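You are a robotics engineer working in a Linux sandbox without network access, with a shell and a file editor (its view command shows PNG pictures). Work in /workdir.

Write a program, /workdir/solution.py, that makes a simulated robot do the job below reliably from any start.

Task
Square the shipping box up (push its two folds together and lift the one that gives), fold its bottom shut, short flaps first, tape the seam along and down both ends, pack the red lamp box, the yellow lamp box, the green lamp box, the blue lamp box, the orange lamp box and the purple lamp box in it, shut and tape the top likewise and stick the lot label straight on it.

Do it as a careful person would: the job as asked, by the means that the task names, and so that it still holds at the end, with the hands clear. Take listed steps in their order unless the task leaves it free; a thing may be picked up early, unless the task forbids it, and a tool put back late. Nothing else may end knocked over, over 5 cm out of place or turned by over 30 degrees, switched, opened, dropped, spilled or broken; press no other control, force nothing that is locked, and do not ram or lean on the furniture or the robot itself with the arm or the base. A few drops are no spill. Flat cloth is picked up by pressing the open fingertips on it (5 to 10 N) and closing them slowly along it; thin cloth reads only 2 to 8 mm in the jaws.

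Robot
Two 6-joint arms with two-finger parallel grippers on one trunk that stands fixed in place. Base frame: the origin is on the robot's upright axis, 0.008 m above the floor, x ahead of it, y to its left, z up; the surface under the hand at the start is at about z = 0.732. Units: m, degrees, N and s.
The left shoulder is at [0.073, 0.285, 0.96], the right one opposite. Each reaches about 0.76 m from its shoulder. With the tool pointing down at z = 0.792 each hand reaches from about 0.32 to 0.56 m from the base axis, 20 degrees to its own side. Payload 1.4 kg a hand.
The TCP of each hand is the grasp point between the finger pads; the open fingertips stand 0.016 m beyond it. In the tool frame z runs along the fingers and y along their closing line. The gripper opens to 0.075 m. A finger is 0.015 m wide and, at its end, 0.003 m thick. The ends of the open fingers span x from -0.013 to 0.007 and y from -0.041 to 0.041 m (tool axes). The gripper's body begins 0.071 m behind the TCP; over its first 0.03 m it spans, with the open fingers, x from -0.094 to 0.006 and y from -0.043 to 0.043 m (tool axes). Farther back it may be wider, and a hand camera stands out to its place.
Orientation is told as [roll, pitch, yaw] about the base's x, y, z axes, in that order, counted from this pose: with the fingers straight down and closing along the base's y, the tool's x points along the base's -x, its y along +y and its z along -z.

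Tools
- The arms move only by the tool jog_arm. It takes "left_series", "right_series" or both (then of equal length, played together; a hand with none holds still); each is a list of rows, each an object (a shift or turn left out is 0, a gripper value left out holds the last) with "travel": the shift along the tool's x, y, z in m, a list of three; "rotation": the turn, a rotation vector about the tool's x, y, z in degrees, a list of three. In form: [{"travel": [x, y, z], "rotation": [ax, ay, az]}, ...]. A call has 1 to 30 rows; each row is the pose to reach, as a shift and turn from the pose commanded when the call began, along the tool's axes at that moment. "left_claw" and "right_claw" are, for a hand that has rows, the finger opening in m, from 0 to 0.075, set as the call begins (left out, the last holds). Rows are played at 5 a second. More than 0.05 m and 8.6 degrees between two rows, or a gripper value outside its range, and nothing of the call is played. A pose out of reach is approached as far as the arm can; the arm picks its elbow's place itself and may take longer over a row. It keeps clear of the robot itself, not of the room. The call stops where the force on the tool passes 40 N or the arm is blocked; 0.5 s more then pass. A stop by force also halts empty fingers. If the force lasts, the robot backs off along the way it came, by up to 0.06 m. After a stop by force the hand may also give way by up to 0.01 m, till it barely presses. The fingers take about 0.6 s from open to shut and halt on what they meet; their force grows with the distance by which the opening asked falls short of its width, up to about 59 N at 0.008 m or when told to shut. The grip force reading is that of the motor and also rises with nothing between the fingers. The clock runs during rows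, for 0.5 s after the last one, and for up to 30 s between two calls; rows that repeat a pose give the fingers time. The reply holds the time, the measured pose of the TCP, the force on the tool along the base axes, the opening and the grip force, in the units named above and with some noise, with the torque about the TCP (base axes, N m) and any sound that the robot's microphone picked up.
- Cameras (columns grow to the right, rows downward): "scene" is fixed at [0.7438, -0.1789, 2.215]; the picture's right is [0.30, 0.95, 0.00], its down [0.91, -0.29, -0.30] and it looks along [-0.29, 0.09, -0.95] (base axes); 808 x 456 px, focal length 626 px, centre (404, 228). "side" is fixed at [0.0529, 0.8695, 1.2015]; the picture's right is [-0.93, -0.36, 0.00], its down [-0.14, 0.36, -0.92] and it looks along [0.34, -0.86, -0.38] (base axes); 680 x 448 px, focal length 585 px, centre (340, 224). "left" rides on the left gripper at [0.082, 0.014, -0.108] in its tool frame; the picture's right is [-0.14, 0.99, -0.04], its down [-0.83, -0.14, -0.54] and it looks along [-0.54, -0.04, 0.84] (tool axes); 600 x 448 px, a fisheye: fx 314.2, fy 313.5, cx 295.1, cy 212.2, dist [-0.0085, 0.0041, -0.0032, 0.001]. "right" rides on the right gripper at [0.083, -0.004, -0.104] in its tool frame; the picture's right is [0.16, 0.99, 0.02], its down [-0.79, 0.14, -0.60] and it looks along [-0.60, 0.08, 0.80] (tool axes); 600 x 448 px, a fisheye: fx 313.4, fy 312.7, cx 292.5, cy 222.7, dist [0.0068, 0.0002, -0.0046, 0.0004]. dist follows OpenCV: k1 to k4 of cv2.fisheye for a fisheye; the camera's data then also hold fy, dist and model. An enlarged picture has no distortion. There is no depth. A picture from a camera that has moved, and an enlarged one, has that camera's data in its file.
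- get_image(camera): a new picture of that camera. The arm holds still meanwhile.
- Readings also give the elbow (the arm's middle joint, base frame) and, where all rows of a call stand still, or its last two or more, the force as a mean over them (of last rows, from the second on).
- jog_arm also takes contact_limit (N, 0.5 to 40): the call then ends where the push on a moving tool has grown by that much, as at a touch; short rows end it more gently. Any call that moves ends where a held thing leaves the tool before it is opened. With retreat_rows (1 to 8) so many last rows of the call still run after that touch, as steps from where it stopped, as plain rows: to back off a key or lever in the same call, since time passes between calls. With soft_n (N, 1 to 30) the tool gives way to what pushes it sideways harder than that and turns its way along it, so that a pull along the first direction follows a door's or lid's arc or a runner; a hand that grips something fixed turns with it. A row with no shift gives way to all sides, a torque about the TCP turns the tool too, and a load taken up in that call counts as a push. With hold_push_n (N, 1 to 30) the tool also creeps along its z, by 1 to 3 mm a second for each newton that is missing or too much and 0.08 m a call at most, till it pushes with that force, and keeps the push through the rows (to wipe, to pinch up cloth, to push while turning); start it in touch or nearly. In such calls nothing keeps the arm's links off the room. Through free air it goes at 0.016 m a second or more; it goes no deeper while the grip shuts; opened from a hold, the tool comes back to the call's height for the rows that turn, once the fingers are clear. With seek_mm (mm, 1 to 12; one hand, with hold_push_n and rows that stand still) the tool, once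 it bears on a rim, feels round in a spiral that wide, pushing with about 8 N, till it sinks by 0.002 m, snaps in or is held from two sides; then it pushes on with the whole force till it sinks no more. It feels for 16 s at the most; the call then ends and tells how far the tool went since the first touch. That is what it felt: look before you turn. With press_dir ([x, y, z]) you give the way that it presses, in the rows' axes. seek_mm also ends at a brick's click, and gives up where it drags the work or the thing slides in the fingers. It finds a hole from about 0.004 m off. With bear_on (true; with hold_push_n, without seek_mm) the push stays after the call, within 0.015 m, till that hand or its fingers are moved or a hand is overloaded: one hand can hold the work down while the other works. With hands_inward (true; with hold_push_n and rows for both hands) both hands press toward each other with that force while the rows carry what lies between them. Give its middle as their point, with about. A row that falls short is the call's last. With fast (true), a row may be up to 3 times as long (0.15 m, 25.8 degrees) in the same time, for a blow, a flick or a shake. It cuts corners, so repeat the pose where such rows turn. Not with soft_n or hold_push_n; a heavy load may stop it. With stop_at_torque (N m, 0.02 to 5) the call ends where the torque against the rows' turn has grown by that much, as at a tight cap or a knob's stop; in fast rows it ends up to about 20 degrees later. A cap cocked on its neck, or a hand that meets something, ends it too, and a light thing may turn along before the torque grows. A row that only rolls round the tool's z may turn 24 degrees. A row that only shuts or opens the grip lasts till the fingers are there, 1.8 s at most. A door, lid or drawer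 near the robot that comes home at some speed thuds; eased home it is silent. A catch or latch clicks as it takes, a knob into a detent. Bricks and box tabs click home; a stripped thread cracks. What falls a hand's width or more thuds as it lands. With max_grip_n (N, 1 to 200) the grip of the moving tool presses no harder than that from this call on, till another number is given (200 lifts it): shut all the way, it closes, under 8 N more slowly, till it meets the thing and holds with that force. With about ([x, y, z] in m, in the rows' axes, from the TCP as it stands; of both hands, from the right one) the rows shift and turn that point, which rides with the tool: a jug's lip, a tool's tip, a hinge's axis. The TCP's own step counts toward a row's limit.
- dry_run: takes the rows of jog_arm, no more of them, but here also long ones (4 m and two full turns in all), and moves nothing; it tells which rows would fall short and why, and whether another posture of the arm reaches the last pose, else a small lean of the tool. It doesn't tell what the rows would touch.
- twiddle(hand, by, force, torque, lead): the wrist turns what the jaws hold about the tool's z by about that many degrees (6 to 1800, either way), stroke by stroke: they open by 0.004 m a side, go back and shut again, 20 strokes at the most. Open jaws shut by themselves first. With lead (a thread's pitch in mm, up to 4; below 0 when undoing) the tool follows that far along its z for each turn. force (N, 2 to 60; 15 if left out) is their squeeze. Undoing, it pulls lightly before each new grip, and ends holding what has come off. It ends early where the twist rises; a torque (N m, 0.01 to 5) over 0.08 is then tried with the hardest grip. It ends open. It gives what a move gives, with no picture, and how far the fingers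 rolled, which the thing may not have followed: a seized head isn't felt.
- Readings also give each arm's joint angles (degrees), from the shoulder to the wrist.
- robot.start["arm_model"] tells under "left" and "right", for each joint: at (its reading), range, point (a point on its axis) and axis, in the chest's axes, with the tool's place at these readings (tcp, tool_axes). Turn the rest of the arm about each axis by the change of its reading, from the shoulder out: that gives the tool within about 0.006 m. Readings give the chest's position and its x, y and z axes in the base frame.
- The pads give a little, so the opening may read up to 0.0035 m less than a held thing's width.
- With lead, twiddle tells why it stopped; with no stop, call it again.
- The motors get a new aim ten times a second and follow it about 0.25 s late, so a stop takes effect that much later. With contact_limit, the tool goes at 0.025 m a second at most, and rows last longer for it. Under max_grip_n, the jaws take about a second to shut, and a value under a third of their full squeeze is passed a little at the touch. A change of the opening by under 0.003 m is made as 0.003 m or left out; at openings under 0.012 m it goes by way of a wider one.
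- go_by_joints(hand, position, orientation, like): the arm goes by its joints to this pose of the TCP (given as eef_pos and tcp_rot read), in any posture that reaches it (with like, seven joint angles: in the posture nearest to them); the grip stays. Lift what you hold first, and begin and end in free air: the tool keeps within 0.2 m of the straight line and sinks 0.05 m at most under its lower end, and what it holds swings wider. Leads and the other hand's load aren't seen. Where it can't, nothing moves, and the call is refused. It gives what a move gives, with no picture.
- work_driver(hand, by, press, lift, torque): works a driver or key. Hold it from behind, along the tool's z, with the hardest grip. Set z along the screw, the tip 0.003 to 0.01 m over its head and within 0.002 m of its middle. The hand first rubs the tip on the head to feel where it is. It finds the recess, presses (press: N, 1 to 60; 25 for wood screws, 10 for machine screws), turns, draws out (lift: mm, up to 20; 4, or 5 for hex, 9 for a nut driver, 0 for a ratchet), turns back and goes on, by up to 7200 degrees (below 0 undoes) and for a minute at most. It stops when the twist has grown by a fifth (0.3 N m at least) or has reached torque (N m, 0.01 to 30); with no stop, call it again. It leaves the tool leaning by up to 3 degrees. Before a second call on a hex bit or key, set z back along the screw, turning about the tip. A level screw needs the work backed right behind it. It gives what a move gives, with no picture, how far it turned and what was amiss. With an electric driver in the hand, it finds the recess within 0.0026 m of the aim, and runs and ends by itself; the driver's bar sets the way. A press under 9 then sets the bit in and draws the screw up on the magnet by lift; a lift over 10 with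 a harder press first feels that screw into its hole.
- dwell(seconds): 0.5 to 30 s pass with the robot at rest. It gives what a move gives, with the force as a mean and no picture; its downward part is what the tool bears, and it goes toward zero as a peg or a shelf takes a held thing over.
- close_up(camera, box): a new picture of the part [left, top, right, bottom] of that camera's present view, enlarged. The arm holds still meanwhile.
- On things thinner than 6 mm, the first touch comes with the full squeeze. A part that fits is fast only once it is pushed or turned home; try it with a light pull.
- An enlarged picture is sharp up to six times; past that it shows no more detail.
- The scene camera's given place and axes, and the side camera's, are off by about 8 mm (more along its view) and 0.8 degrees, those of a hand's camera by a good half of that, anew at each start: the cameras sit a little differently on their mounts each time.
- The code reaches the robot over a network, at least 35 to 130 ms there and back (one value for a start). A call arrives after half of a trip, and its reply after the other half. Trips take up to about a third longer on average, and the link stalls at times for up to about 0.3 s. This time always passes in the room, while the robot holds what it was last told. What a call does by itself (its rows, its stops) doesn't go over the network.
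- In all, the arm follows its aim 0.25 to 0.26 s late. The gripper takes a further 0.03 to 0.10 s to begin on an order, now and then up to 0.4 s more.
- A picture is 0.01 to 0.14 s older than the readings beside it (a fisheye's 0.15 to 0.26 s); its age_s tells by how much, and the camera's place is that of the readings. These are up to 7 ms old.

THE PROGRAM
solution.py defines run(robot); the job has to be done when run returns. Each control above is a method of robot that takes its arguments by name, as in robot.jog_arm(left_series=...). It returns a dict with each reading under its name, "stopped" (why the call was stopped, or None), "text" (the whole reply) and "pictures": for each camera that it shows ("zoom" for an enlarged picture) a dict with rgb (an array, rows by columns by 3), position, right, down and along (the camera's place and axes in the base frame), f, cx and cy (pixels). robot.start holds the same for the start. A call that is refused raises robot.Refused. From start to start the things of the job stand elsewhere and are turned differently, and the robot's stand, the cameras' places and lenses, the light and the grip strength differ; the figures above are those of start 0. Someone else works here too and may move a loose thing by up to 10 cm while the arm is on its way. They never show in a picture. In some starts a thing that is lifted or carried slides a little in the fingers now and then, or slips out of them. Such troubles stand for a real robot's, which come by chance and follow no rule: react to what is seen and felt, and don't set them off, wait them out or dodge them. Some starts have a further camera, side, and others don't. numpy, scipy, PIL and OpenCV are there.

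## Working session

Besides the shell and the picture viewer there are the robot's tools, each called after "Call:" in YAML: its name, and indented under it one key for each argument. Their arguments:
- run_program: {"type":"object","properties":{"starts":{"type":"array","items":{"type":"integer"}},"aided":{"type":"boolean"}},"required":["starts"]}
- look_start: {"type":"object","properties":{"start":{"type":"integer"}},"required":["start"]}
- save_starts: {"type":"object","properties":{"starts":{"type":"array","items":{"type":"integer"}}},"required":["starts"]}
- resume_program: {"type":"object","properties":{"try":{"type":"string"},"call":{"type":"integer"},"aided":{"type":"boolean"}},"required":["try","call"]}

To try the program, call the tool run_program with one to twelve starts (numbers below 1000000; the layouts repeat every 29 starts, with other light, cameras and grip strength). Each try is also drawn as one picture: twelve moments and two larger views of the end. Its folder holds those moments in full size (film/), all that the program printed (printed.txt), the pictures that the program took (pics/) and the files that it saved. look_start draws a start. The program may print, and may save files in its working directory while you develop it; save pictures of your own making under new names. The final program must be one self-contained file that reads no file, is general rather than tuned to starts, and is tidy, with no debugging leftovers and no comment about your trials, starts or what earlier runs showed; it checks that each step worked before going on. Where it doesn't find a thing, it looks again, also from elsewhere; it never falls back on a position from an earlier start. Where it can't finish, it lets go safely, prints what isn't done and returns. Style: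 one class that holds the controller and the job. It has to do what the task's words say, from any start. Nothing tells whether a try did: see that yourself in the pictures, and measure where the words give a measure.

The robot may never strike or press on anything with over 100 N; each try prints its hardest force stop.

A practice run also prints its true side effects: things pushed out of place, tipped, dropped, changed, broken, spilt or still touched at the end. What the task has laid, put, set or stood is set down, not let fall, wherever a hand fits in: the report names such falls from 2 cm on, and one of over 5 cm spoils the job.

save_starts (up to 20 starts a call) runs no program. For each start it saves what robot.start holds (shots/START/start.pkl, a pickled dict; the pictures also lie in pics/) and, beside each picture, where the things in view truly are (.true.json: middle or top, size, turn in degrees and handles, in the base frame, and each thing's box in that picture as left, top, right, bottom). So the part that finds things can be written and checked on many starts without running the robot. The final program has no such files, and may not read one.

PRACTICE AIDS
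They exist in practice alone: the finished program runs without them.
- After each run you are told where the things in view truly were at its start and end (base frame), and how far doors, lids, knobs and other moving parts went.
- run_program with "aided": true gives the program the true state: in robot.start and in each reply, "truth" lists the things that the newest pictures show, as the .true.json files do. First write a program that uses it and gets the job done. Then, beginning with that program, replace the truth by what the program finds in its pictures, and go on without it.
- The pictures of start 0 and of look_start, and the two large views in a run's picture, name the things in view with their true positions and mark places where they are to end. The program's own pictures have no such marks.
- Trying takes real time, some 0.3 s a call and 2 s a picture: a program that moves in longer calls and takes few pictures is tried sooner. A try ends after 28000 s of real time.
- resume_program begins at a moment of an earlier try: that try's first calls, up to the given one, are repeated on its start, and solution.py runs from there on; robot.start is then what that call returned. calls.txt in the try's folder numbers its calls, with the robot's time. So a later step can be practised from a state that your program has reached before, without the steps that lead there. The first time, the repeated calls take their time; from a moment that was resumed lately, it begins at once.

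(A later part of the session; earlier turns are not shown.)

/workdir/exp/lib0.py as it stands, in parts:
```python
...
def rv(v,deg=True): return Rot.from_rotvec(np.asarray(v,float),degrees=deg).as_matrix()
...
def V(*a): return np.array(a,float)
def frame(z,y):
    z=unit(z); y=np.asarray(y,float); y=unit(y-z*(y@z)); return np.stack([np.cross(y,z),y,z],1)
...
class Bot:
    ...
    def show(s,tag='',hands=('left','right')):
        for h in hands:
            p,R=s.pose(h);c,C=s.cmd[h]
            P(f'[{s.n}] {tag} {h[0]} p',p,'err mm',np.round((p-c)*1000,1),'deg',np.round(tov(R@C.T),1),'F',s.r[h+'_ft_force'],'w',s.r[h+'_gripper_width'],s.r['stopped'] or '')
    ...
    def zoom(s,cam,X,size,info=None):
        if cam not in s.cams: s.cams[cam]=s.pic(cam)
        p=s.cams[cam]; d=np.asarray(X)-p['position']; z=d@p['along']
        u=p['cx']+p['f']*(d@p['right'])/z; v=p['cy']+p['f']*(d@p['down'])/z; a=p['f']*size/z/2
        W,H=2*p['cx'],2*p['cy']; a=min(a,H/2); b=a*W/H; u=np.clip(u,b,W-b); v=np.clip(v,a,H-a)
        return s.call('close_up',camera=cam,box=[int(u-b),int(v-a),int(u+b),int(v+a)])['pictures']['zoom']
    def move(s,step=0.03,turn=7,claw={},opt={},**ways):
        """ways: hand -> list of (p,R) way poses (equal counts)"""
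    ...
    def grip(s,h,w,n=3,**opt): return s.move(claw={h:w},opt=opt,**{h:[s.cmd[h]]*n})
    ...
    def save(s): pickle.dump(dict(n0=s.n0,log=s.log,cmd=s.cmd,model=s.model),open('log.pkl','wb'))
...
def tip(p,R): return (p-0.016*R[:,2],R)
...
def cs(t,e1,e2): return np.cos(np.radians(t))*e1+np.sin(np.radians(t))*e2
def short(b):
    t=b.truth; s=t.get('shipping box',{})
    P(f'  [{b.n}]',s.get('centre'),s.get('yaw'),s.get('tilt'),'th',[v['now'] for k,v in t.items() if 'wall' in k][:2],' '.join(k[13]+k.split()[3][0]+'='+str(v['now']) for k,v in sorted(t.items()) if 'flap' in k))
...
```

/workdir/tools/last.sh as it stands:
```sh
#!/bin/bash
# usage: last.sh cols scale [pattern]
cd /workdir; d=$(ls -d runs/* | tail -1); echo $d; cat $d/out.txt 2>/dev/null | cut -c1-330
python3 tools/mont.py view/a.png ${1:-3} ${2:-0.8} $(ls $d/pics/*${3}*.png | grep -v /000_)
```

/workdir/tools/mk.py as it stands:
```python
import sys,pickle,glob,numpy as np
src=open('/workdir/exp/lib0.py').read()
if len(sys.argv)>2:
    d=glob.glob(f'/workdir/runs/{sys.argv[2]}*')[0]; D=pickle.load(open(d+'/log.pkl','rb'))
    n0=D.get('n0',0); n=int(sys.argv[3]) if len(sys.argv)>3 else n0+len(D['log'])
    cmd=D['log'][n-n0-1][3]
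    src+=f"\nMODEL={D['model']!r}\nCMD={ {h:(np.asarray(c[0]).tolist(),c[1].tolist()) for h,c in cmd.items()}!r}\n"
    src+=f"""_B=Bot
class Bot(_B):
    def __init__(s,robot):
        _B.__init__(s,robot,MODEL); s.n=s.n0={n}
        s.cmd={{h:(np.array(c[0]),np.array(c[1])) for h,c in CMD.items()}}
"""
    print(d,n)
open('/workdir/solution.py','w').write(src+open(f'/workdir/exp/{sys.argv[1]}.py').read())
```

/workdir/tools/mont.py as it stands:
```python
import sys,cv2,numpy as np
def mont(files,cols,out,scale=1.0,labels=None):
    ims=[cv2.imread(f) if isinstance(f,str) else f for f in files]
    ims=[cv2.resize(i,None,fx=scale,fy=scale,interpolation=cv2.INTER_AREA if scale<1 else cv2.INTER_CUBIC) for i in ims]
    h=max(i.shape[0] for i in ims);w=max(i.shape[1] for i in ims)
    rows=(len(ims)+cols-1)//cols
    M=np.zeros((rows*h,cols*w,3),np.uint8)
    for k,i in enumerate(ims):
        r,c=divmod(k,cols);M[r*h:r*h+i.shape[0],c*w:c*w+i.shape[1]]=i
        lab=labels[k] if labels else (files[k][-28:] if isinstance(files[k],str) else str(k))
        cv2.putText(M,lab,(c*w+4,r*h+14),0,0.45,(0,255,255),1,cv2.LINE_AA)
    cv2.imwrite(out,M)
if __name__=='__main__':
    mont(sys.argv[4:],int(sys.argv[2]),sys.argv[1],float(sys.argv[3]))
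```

Call:
resume_program:
  try: "024_start3"
  call: 73
  aided: true

```text
start 3: the program ran to its end; ended at 143 s after 16 calls; force stops 0; side effects: small carton front bottom is still touched; picture: runs/025_start3/film.png
truly, at the start (base frame, m): shipping box middle [0.472, 0.069, 0.735], turned -88.0 degrees; red lamp box middle [0.316, -0.224, 0.777], turned 42.0 degrees; shipping box inside top [0.423, 0.068, 0.811], turned -88.0 degrees; yellow lamp box middle [0.383, -0.257, 0.777], turned -160.0 degrees; green lamp box middle [0.384, -0.418, 0.777], turned -133.0 degrees; blue lamp box middle [0.371, -0.509, 0.777], turned 38.0 degrees; orange lamp box middle [0.493, -0.281, 0.777], turned 177.0 degrees; purple lamp box middle [0.378, -0.332, 0.777], turned -2.0 degrees; lot label middle [0.499, 0.501, 0.808], turned -67.0 degrees; shipping box front bottom flap middle [0.379, 0.066, 0.735], turned to 0.0 degrees (shut 90.0, open 0.0); shipping box back bottom flap middle [0.383, -0.083, 0.744], turned to 0.0 degrees (shut 90.0, open 0.0); shipping box left bottom flap middle [0.382, 0.102, 0.741], turned to 0.0 degrees (shut 90.0, open 0.0); shipping box back wall middle [0.477, -0.081, 0.744], turned to 178.0 degrees (shut 90.0, open 0.0); shipping box left wall middle [0.471, 0.104, 0.741], turned to 2.0 degrees (shut 90.0, open 0.0); shipping box back top flap middle [0.57, -0.078, 0.744], turned to 0.0 degrees (shut 90.0, open 0.0); shipping box left top flap middle [0.561, 0.107, 0.741], turned to 0.0 degrees (shut 90.0, open 0.0)
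truly, at the end (base frame, m): shipping box middle [0.386, 0.086, 0.864], turned -49.0 degrees; red lamp box middle [0.316, -0.224, 0.777], turned 42.0 degrees; shipping box inside top [0.444, 0.137, 0.914], turned -49.0 degrees; yellow lamp box middle [0.383, -0.257, 0.777], turned -160.0 degrees; green lamp box middle [0.384, -0.418, 0.777], turned -133.0 degrees; blue lamp box middle [0.371, -0.509, 0.777], turned 38.0 degrees; orange lamp box middle [0.493, -0.281, 0.777], turned 177.0 degrees; purple lamp box middle [0.378, -0.332, 0.777], turned -2.0 degrees; lot label middle [0.499, 0.501, 0.808], turned -67.0 degrees; shipping box front bottom flap middle [0.386, 0.087, 0.958], turned to 0.7 degrees (shut 90.0, open 0.0); shipping box right bottom flap middle [0.519, 0.051, 0.954], turned to 1.3 degrees (shut 90.0, open 0.0); shipping box left bottom flap middle [0.392, 0.194, 0.937], turned to 57.1 degrees (shut 90.0, open 0.0); shipping box right wall middle [0.52, 0.05, 0.864], turned to 87.4 degrees (shut 90.0, open 0.0); shipping box back bottom flap middle [0.506, 0.182, 0.958], turned to 0.5 degrees (shut 90.0, open 0.0); shipping box front top flap middle [0.386, 0.086, 0.771], turned to -0.6 degrees (shut 90.0, open 0.0); shipping box left wall middle [0.373, 0.219, 0.864], turned to 87.4 degrees (shut 90.0, open 0.0)
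truly, parts that move: shipping box front bottom flap turns from 90 (shut) to 0 (open) degrees: 0 at the start, -0.5 to 0.7 on the way, 0.7 at the end; shipping box back bottom flap turns from 90 (shut) to 0 (open) degrees: 0 at the start, 0 to 0.5 on the way, 0.5 at the end; shipping box left bottom flap turns from 90 (shut) to 0 (open) degrees: 0 at the start, 0 to 99.6 on the way, 57.1 at the end; shipping box back wall turns from 90 (shut) to 0 (open) degrees: 178 at the start, 91.3 to 178 on the way, 93.3 at the end; shipping box left wall turns from 90 (shut) to 0 (open) degrees: 2 at the start, 2 to 88.7 on the way, 87.4 at the end; shipping box back top flap turns from 90 (shut) to 0 (open) degrees: 0 at the start, 0 to 0 on the way, 0 at the end; shipping box left top flap turns from 90 (shut) to 0 (open) degrees: 0 at the start, 0 to 0.2 on the way, 0.2 at the end; shipping box right bottom flap turns from 90 (shut) to 0 (open) degrees: -0 at the start, -0.5 to 11.2 on the way, 1.3 at the end
```

```bash
cd /workdir && tools/last.sh 4 0.6 zoom
```

```text
runs/025_start3
  [78] [0.327, 0.036, 0.864] -56.0 90 th [88.3, 91.7] bb=0.5 fb=-0.5 lb=57.1 rb=5.4 rt=-0.0
  [80] [0.326, 0.041, 0.864] -56.0 90 th [86.7, 93.3] bb=0.5 fb=-0.5 lb=57.1 rb=-0.5 rt=-0.0
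  [82] [0.321, 0.046, 0.864] -57.0 90 th [86.7, 86.7] bb=0.5 fb=-0.5 lb=57.1 rb=1.3
  [85] [0.333, 0.054, 0.864] -55.0 90 th [86.8, 86.8] bb=0.5 fb=-0.2 ft=-0.5 lb=57.1 rb=1.3
  [87] [0.364, 0.072, 0.864] -51.0 90 th [87.0, 87.0] bb=0.5 fb=0.2 ft=-0.5 lb=57.1 rb=1.3
  [89] [0.386, 0.086, 0.864] -49.0 90 th [87.4, 87.4] bb=0.5 fb=0.7 ft=-0.6 lb=57.1 rb=1.3
```

View /workdir/view/a.png

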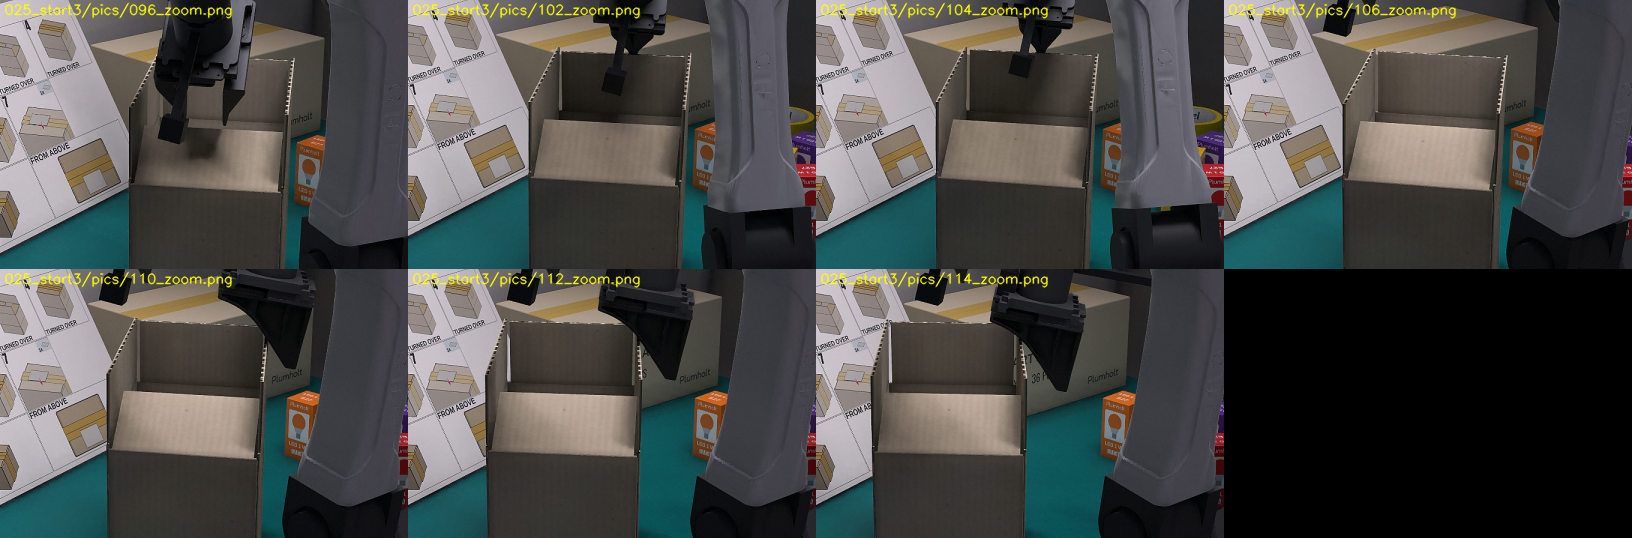

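```bash
cd /workdir
cat > exp/e15.py <<'EOF'
def run(robot):
    b=Bot(robot); T=0.733
    yaw=-56; u=cs(yaw,X,Y); a=np.cross(Z,u); c=V(0.406,0.056,T+0.1835)
    def B(x,y,z): return c+x*u+y*a+z*Z
    global EXTRA; EXTRA=lambda pose:([],[(B(0,0,-0.09),rv(Z*yaw),V(.114,.079,.093))])
    def look(): b.zoom('side',c,0.3); short(b)
    def arc(K,inw,al,r=0.05): return K+r*cs(al,Z,inw)-0.004*cs(al+90,Z,inw)
    RL=frame(-cs(40,Z,-u),a); RR=rv(u*20)@frame(-cs(20,Z,u),-u)
    # backstop left, fold right
    b.move(left=[tip(B(-0.13,0,0.04),RL),tip(B(-0.12,0,-0.012),RL)],right=[tip(B(0.14,0,0.06),RR)]*2,step=0.015)
    b.move(right=[tip(arc(B(0.11,0,0),-u,x,0.055),RR) for x in(0,20,40,60,80,100)],step=0.012); look()
    b.move(right=[tip(arc(B(0.11,0.02,0),-u,97,0.04),RR)])
    # straddle front flap
    w=0.03; b.grip('left',w,1)
    def st(y,z,t): R=rv(u*-t)@frame(-Z,a); return tip(B(-0.062,y,z)-(w/2)*R[:,1],R)
    b.move(left=[tip(B(-0.14,0,0.05),RL),tip(B(-0.13,-0.03,0.1),frame(-cs(20,Z,-u),a)),st(-0.062,0.095,0)],step=0.02); look()
    b.move(left=[st(-0.062,-0.003,0)],step=0.012); look()
    b.move(left=[st(-0.07,-0.003,x) for x in(15,35)],step=0.012,turn=5); look()
    b.move(left=[st(-0.07,-0.003,55)],step=0.012,turn=5); look(); b.show()
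    b.save()
EOF
python3 tools/mk.py e15 024 && python3 tools/dry.py 3 6,8,12| cut -c1-110
```

```text
/workdir/runs/024_start3 73
1 arms 119 lamps 197 margin 40 3 [ 18. -12. 135.  23.  67. -31.] [ 22.  53.  27.  85.  66. -12.]
2 arms 120 lamps 183 margin 40 6 [ 18. -12. 135.  23.  67. -31.] [32. 41. 64. 56. 69. -2.]
4 arms 135 lamps 192 margin 40 25 [ 18. -12. 135.  23.  67. -31.] [30. 48. 51. 63. 69. -4.]
5 arms 135 lamps 192 margin 40 25 [ 18. -12. 135.  23.  67. -31.] [30. 48. 51. 63. 69. -4.]
6 arms 27 lamps 192 margin -5 25 [ 45.  28.  59.  93.  90. -11.] [30. 48. 51. 63. 69. -4.]
8 arms 23 lamps 192 margin -2 25 [ 45.  26.  85.  70.  90. -11.] [30. 48. 51. 63. 69. -4.]
10 arms -4 lamps 192 margin 1 25 [ 31.  39.  70.  87.  59. -29.] [30. 48. 51. 63. 69. -4.]
12 arms -18 lamps 192 margin -17 25 [ 26.  53.  58. 105.  45. -46.] [30. 48. 51. 63. 69. -4.]
```

View /workdir/view/a.png

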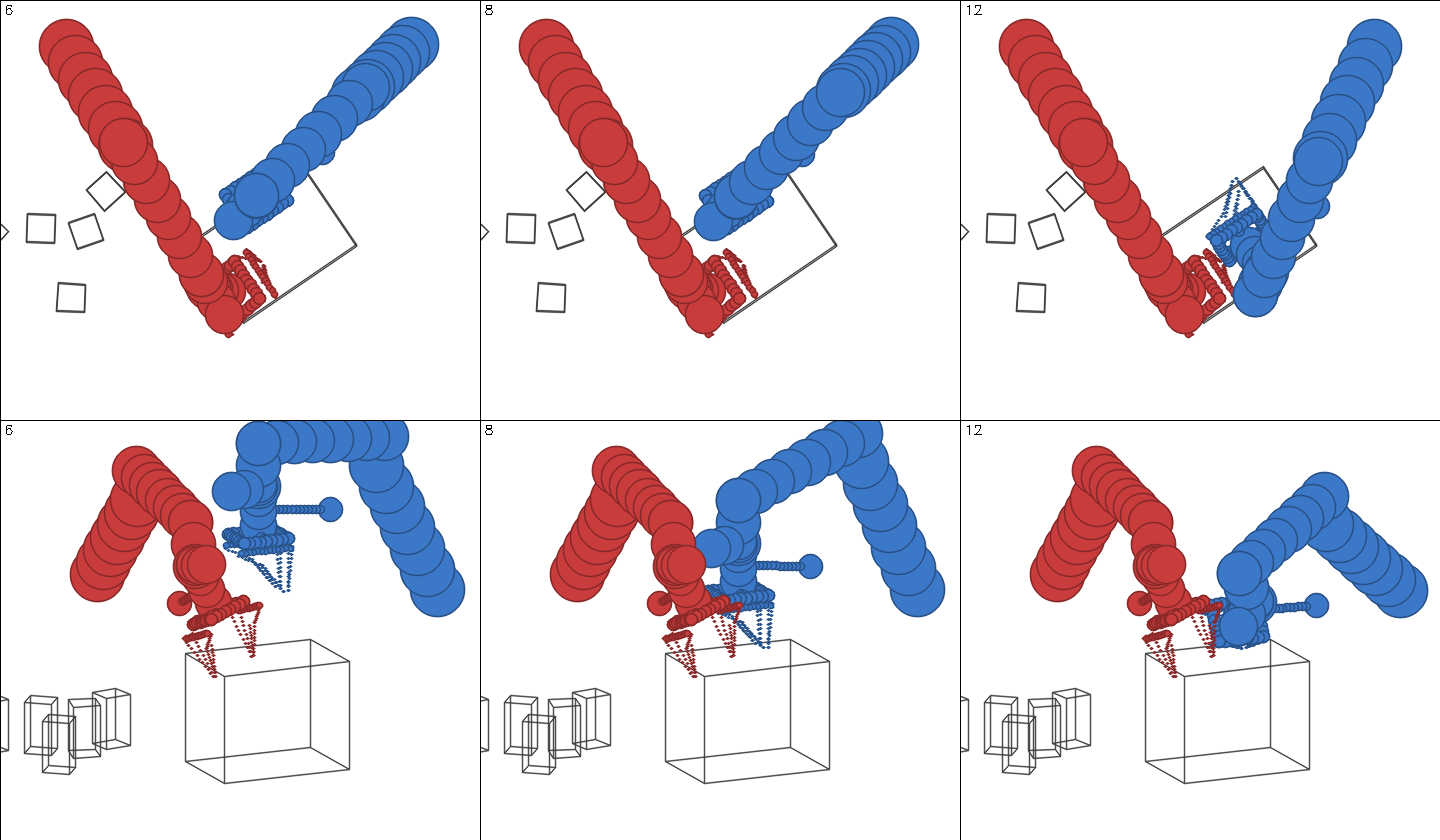

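```bash
cd /workdir && python3 - <<'EOF'
s=open('exp/e15.py').read()
s=s.replace("R=rv(u*-t)@frame(-Z,a)","R=rv(u*-t)@frame(-cs(22,Z,-u),a)").replace("RR)]*2,step=0.015)","RR)]*2,step=0.015,claw={'right':0})")
open('exp/e15.py','w').write(s)
EOF
python3 tools/mk.py e15 024 && python3 tools/dry.py 3 | cut -c1-40
```

```text
/workdir/runs/024_start3 73
1 arms 139 lamps 197 margin 40 3 [ 18. -
2 arms 142 lamps 183 margin 40 6 [ 18. -
4 arms 156 lamps 192 margin 40 25 [ 18. 
5 arms 156 lamps 192 margin 40 25 [ 18. 
6 arms 101 lamps 192 margin 18 25 [ 43. 
8 arms 72 lamps 192 margin 26 25 [ 43.  
10 arms 64 lamps 192 margin 31 25 [ 26. 
12 arms 63 lamps 192 margin 15 25 [ 20. 
```

Call:
resume_program:
  try: "024_start3"
  call: 73
  aided: true

```text
start 3: the program ran to its end; ended at 142 s after 14 calls; force stops 0; side effects: small carton front bottom is still touched; small carton left bottom is still touched; small carton right bottom is still touched; picture: runs/026_start3/film.png
truly, at the start (base frame, m): shipping box middle [0.472, 0.069, 0.735], turned -88.0 degrees; red lamp box middle [0.316, -0.224, 0.777], turned 42.0 degrees; shipping box inside top [0.423, 0.068, 0.811], turned -88.0 degrees; yellow lamp box middle [0.383, -0.257, 0.777], turned -160.0 degrees; green lamp box middle [0.384, -0.418, 0.777], turned -133.0 degrees; blue lamp box middle [0.371, -0.509, 0.777], turned 38.0 degrees; orange lamp box middle [0.493, -0.281, 0.777], turned 177.0 degrees; purple lamp box middle [0.378, -0.332, 0.777], turned -2.0 degrees; lot label middle [0.499, 0.501, 0.808], turned -67.0 degrees; shipping box front bottom flap middle [0.379, 0.066, 0.735], turned to 0.0 degrees (shut 90.0, open 0.0); shipping box back bottom flap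 middle [0.383, -0.083, 0.744], turned to 0.0 degrees (shut 90.0, open 0.0); shipping box left bottom flap middle [0.382, 0.102, 0.741], turned to 0.0 degrees (shut 90.0, open 0.0); shipping box back wall middle [0.477, -0.081, 0.744], turned to 178.0 degrees (shut 90.0, open 0.0); shipping box left wall middle [0.471, 0.104, 0.741], turned to 2.0 degrees (shut 90.0, open 0.0); shipping box back top flap middle [0.57, -0.078, 0.744], turned to 0.0 degrees (shut 90.0, open 0.0); shipping box left top flap middle [0.561, 0.107, 0.741], turned to 0.0 degrees (shut 90.0, open 0.0)
truly, at the end (base frame, m): shipping box middle [0.32, 0.015, 0.864], turned -60.0 degrees; red lamp box middle [0.316, -0.224, 0.777], turned 42.0 degrees; yellow lamp box middle [0.383, -0.257, 0.777], turned -160.0 degrees; green lamp box middle [0.384, -0.418, 0.777], turned -133.0 degrees; blue lamp box middle [0.371, -0.509, 0.777], turned 38.0 degrees; orange lamp box middle [0.493, -0.281, 0.777], turned 177.0 degrees; purple lamp box middle [0.378, -0.332, 0.777], turned -2.0 degrees; lot label middle [0.499, 0.501, 0.808], turned -67.0 degrees; shipping box front bottom flap middle [0.331, 0.021, 0.956], turned to 17.7 degrees (shut 90.0, open 0.0); shipping box right bottom flap middle [0.436, -0.031, 0.954], turned to -0.9 degrees (shut 90.0, open 0.0); shipping box right wall middle [0.435, -0.031, 0.864], turned to 100.6 degrees (shut 90.0, open 0.0); shipping box left bottom flap middle [0.344, 0.136, 0.933], turned to 62.7 degrees (shut 90.0, open 0.0); shipping box back bottom flap middle [0.447, 0.122, 0.956], turned to -17.3 degrees (shut 90.0, open 0.0); shipping box left wall middle [0.322, 0.162, 0.864], turned to 100.6 degrees (shut 90.0, open 0.0); shipping box back wall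 middle [0.437, 0.116, 0.864], turned to 79.4 degrees (shut 90.0, open 0.0); shipping box right top flap middle [0.435, -0.031, 0.774], turned to 0.4 degrees (shut 90.0, open 0.0)
truly, parts that move: shipping box front bottom flap turns from 90 (shut) to 0 (open) degrees: 0 at the start, -0.5 to 17.7 on the way, 17.7 at the end; shipping box back bottom flap turns from 90 (shut) to 0 (open) degrees: 0 at the start, -17.3 to 0.5 on the way, -17.3 at the end; shipping box left bottom flap turns from 90 (shut) to 0 (open) degrees: 0 at the start, 0 to 62.7 on the way, 62.7 at the end; shipping box back wall turns from 90 (shut) to 0 (open) degrees: 178 at the start, 79.4 to 178 on the way, 79.4 at the end; shipping box left wall turns from 90 (shut) to 0 (open) degrees: 2 at the start, 2 to 100.6 on the way, 100.6 at the end; shipping box back top flap turns from 90 (shut) to 0 (open) degrees: 0 at the start, 0 to 0 on the way, 0 at the end; shipping box left top flap turns from 90 (shut) to 0 (open) degrees: 0 at the start, 0 to 0.2 on the way, 0.2 at the end; shipping box right bottom flap turns from 90 (shut) to 0 (open) degrees: 1.5 at the start, -0.9 to 4 on the way, -0.9 at the end
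```

```bash
cd /workdir && tools/last.sh 3 0.7 zoom
```

```text
runs/026_start3
  [77] [0.338, 0.021, 0.864] -55.0 90 th [88.8, 88.8] bb=0.5 fb=-0.5 lb=57.2 lt=0.2 rb=4.0
  [81] [0.334, 0.036, 0.864] -52.0 90 th [88.5, 91.5] bb=0.5 fb=-0.5 lb=57.1 rb=1.5 rt=-0.0
  [83] [0.348, 0.021, 0.864] -52.0 90 th [98.8, 81.2] bb=-10.4 fb=6.3 lb=57.3 rb=1.4 rt=-0.0
  [85] [0.322, 0.009, 0.863] -53.0 88 th [96.2, 83.8] bb=-5.7 fb=4.7 lb=57.0 rb=1.5
  [87] [0.32, 0.015, 0.864] -60.0 90 th [100.6, 100.6] bb=-17.3 fb=17.7 lb=62.7 rb=-0.9
[87]  l p [0.319  0.0605 0.9662] err mm [  6.1 -14.7  31.9] deg [-5.7 -2.8  1.1] F [-1.3, -3.1, 10.4] w 0.0309 
[87]  r p [ 0.4689 -0.0053  0.9345] err mm [ 8.5 -7.2  4.8] deg [-0.5 -1.8 -0.6] F [-2.2, -2.5, -0.5] w 0.0 
```

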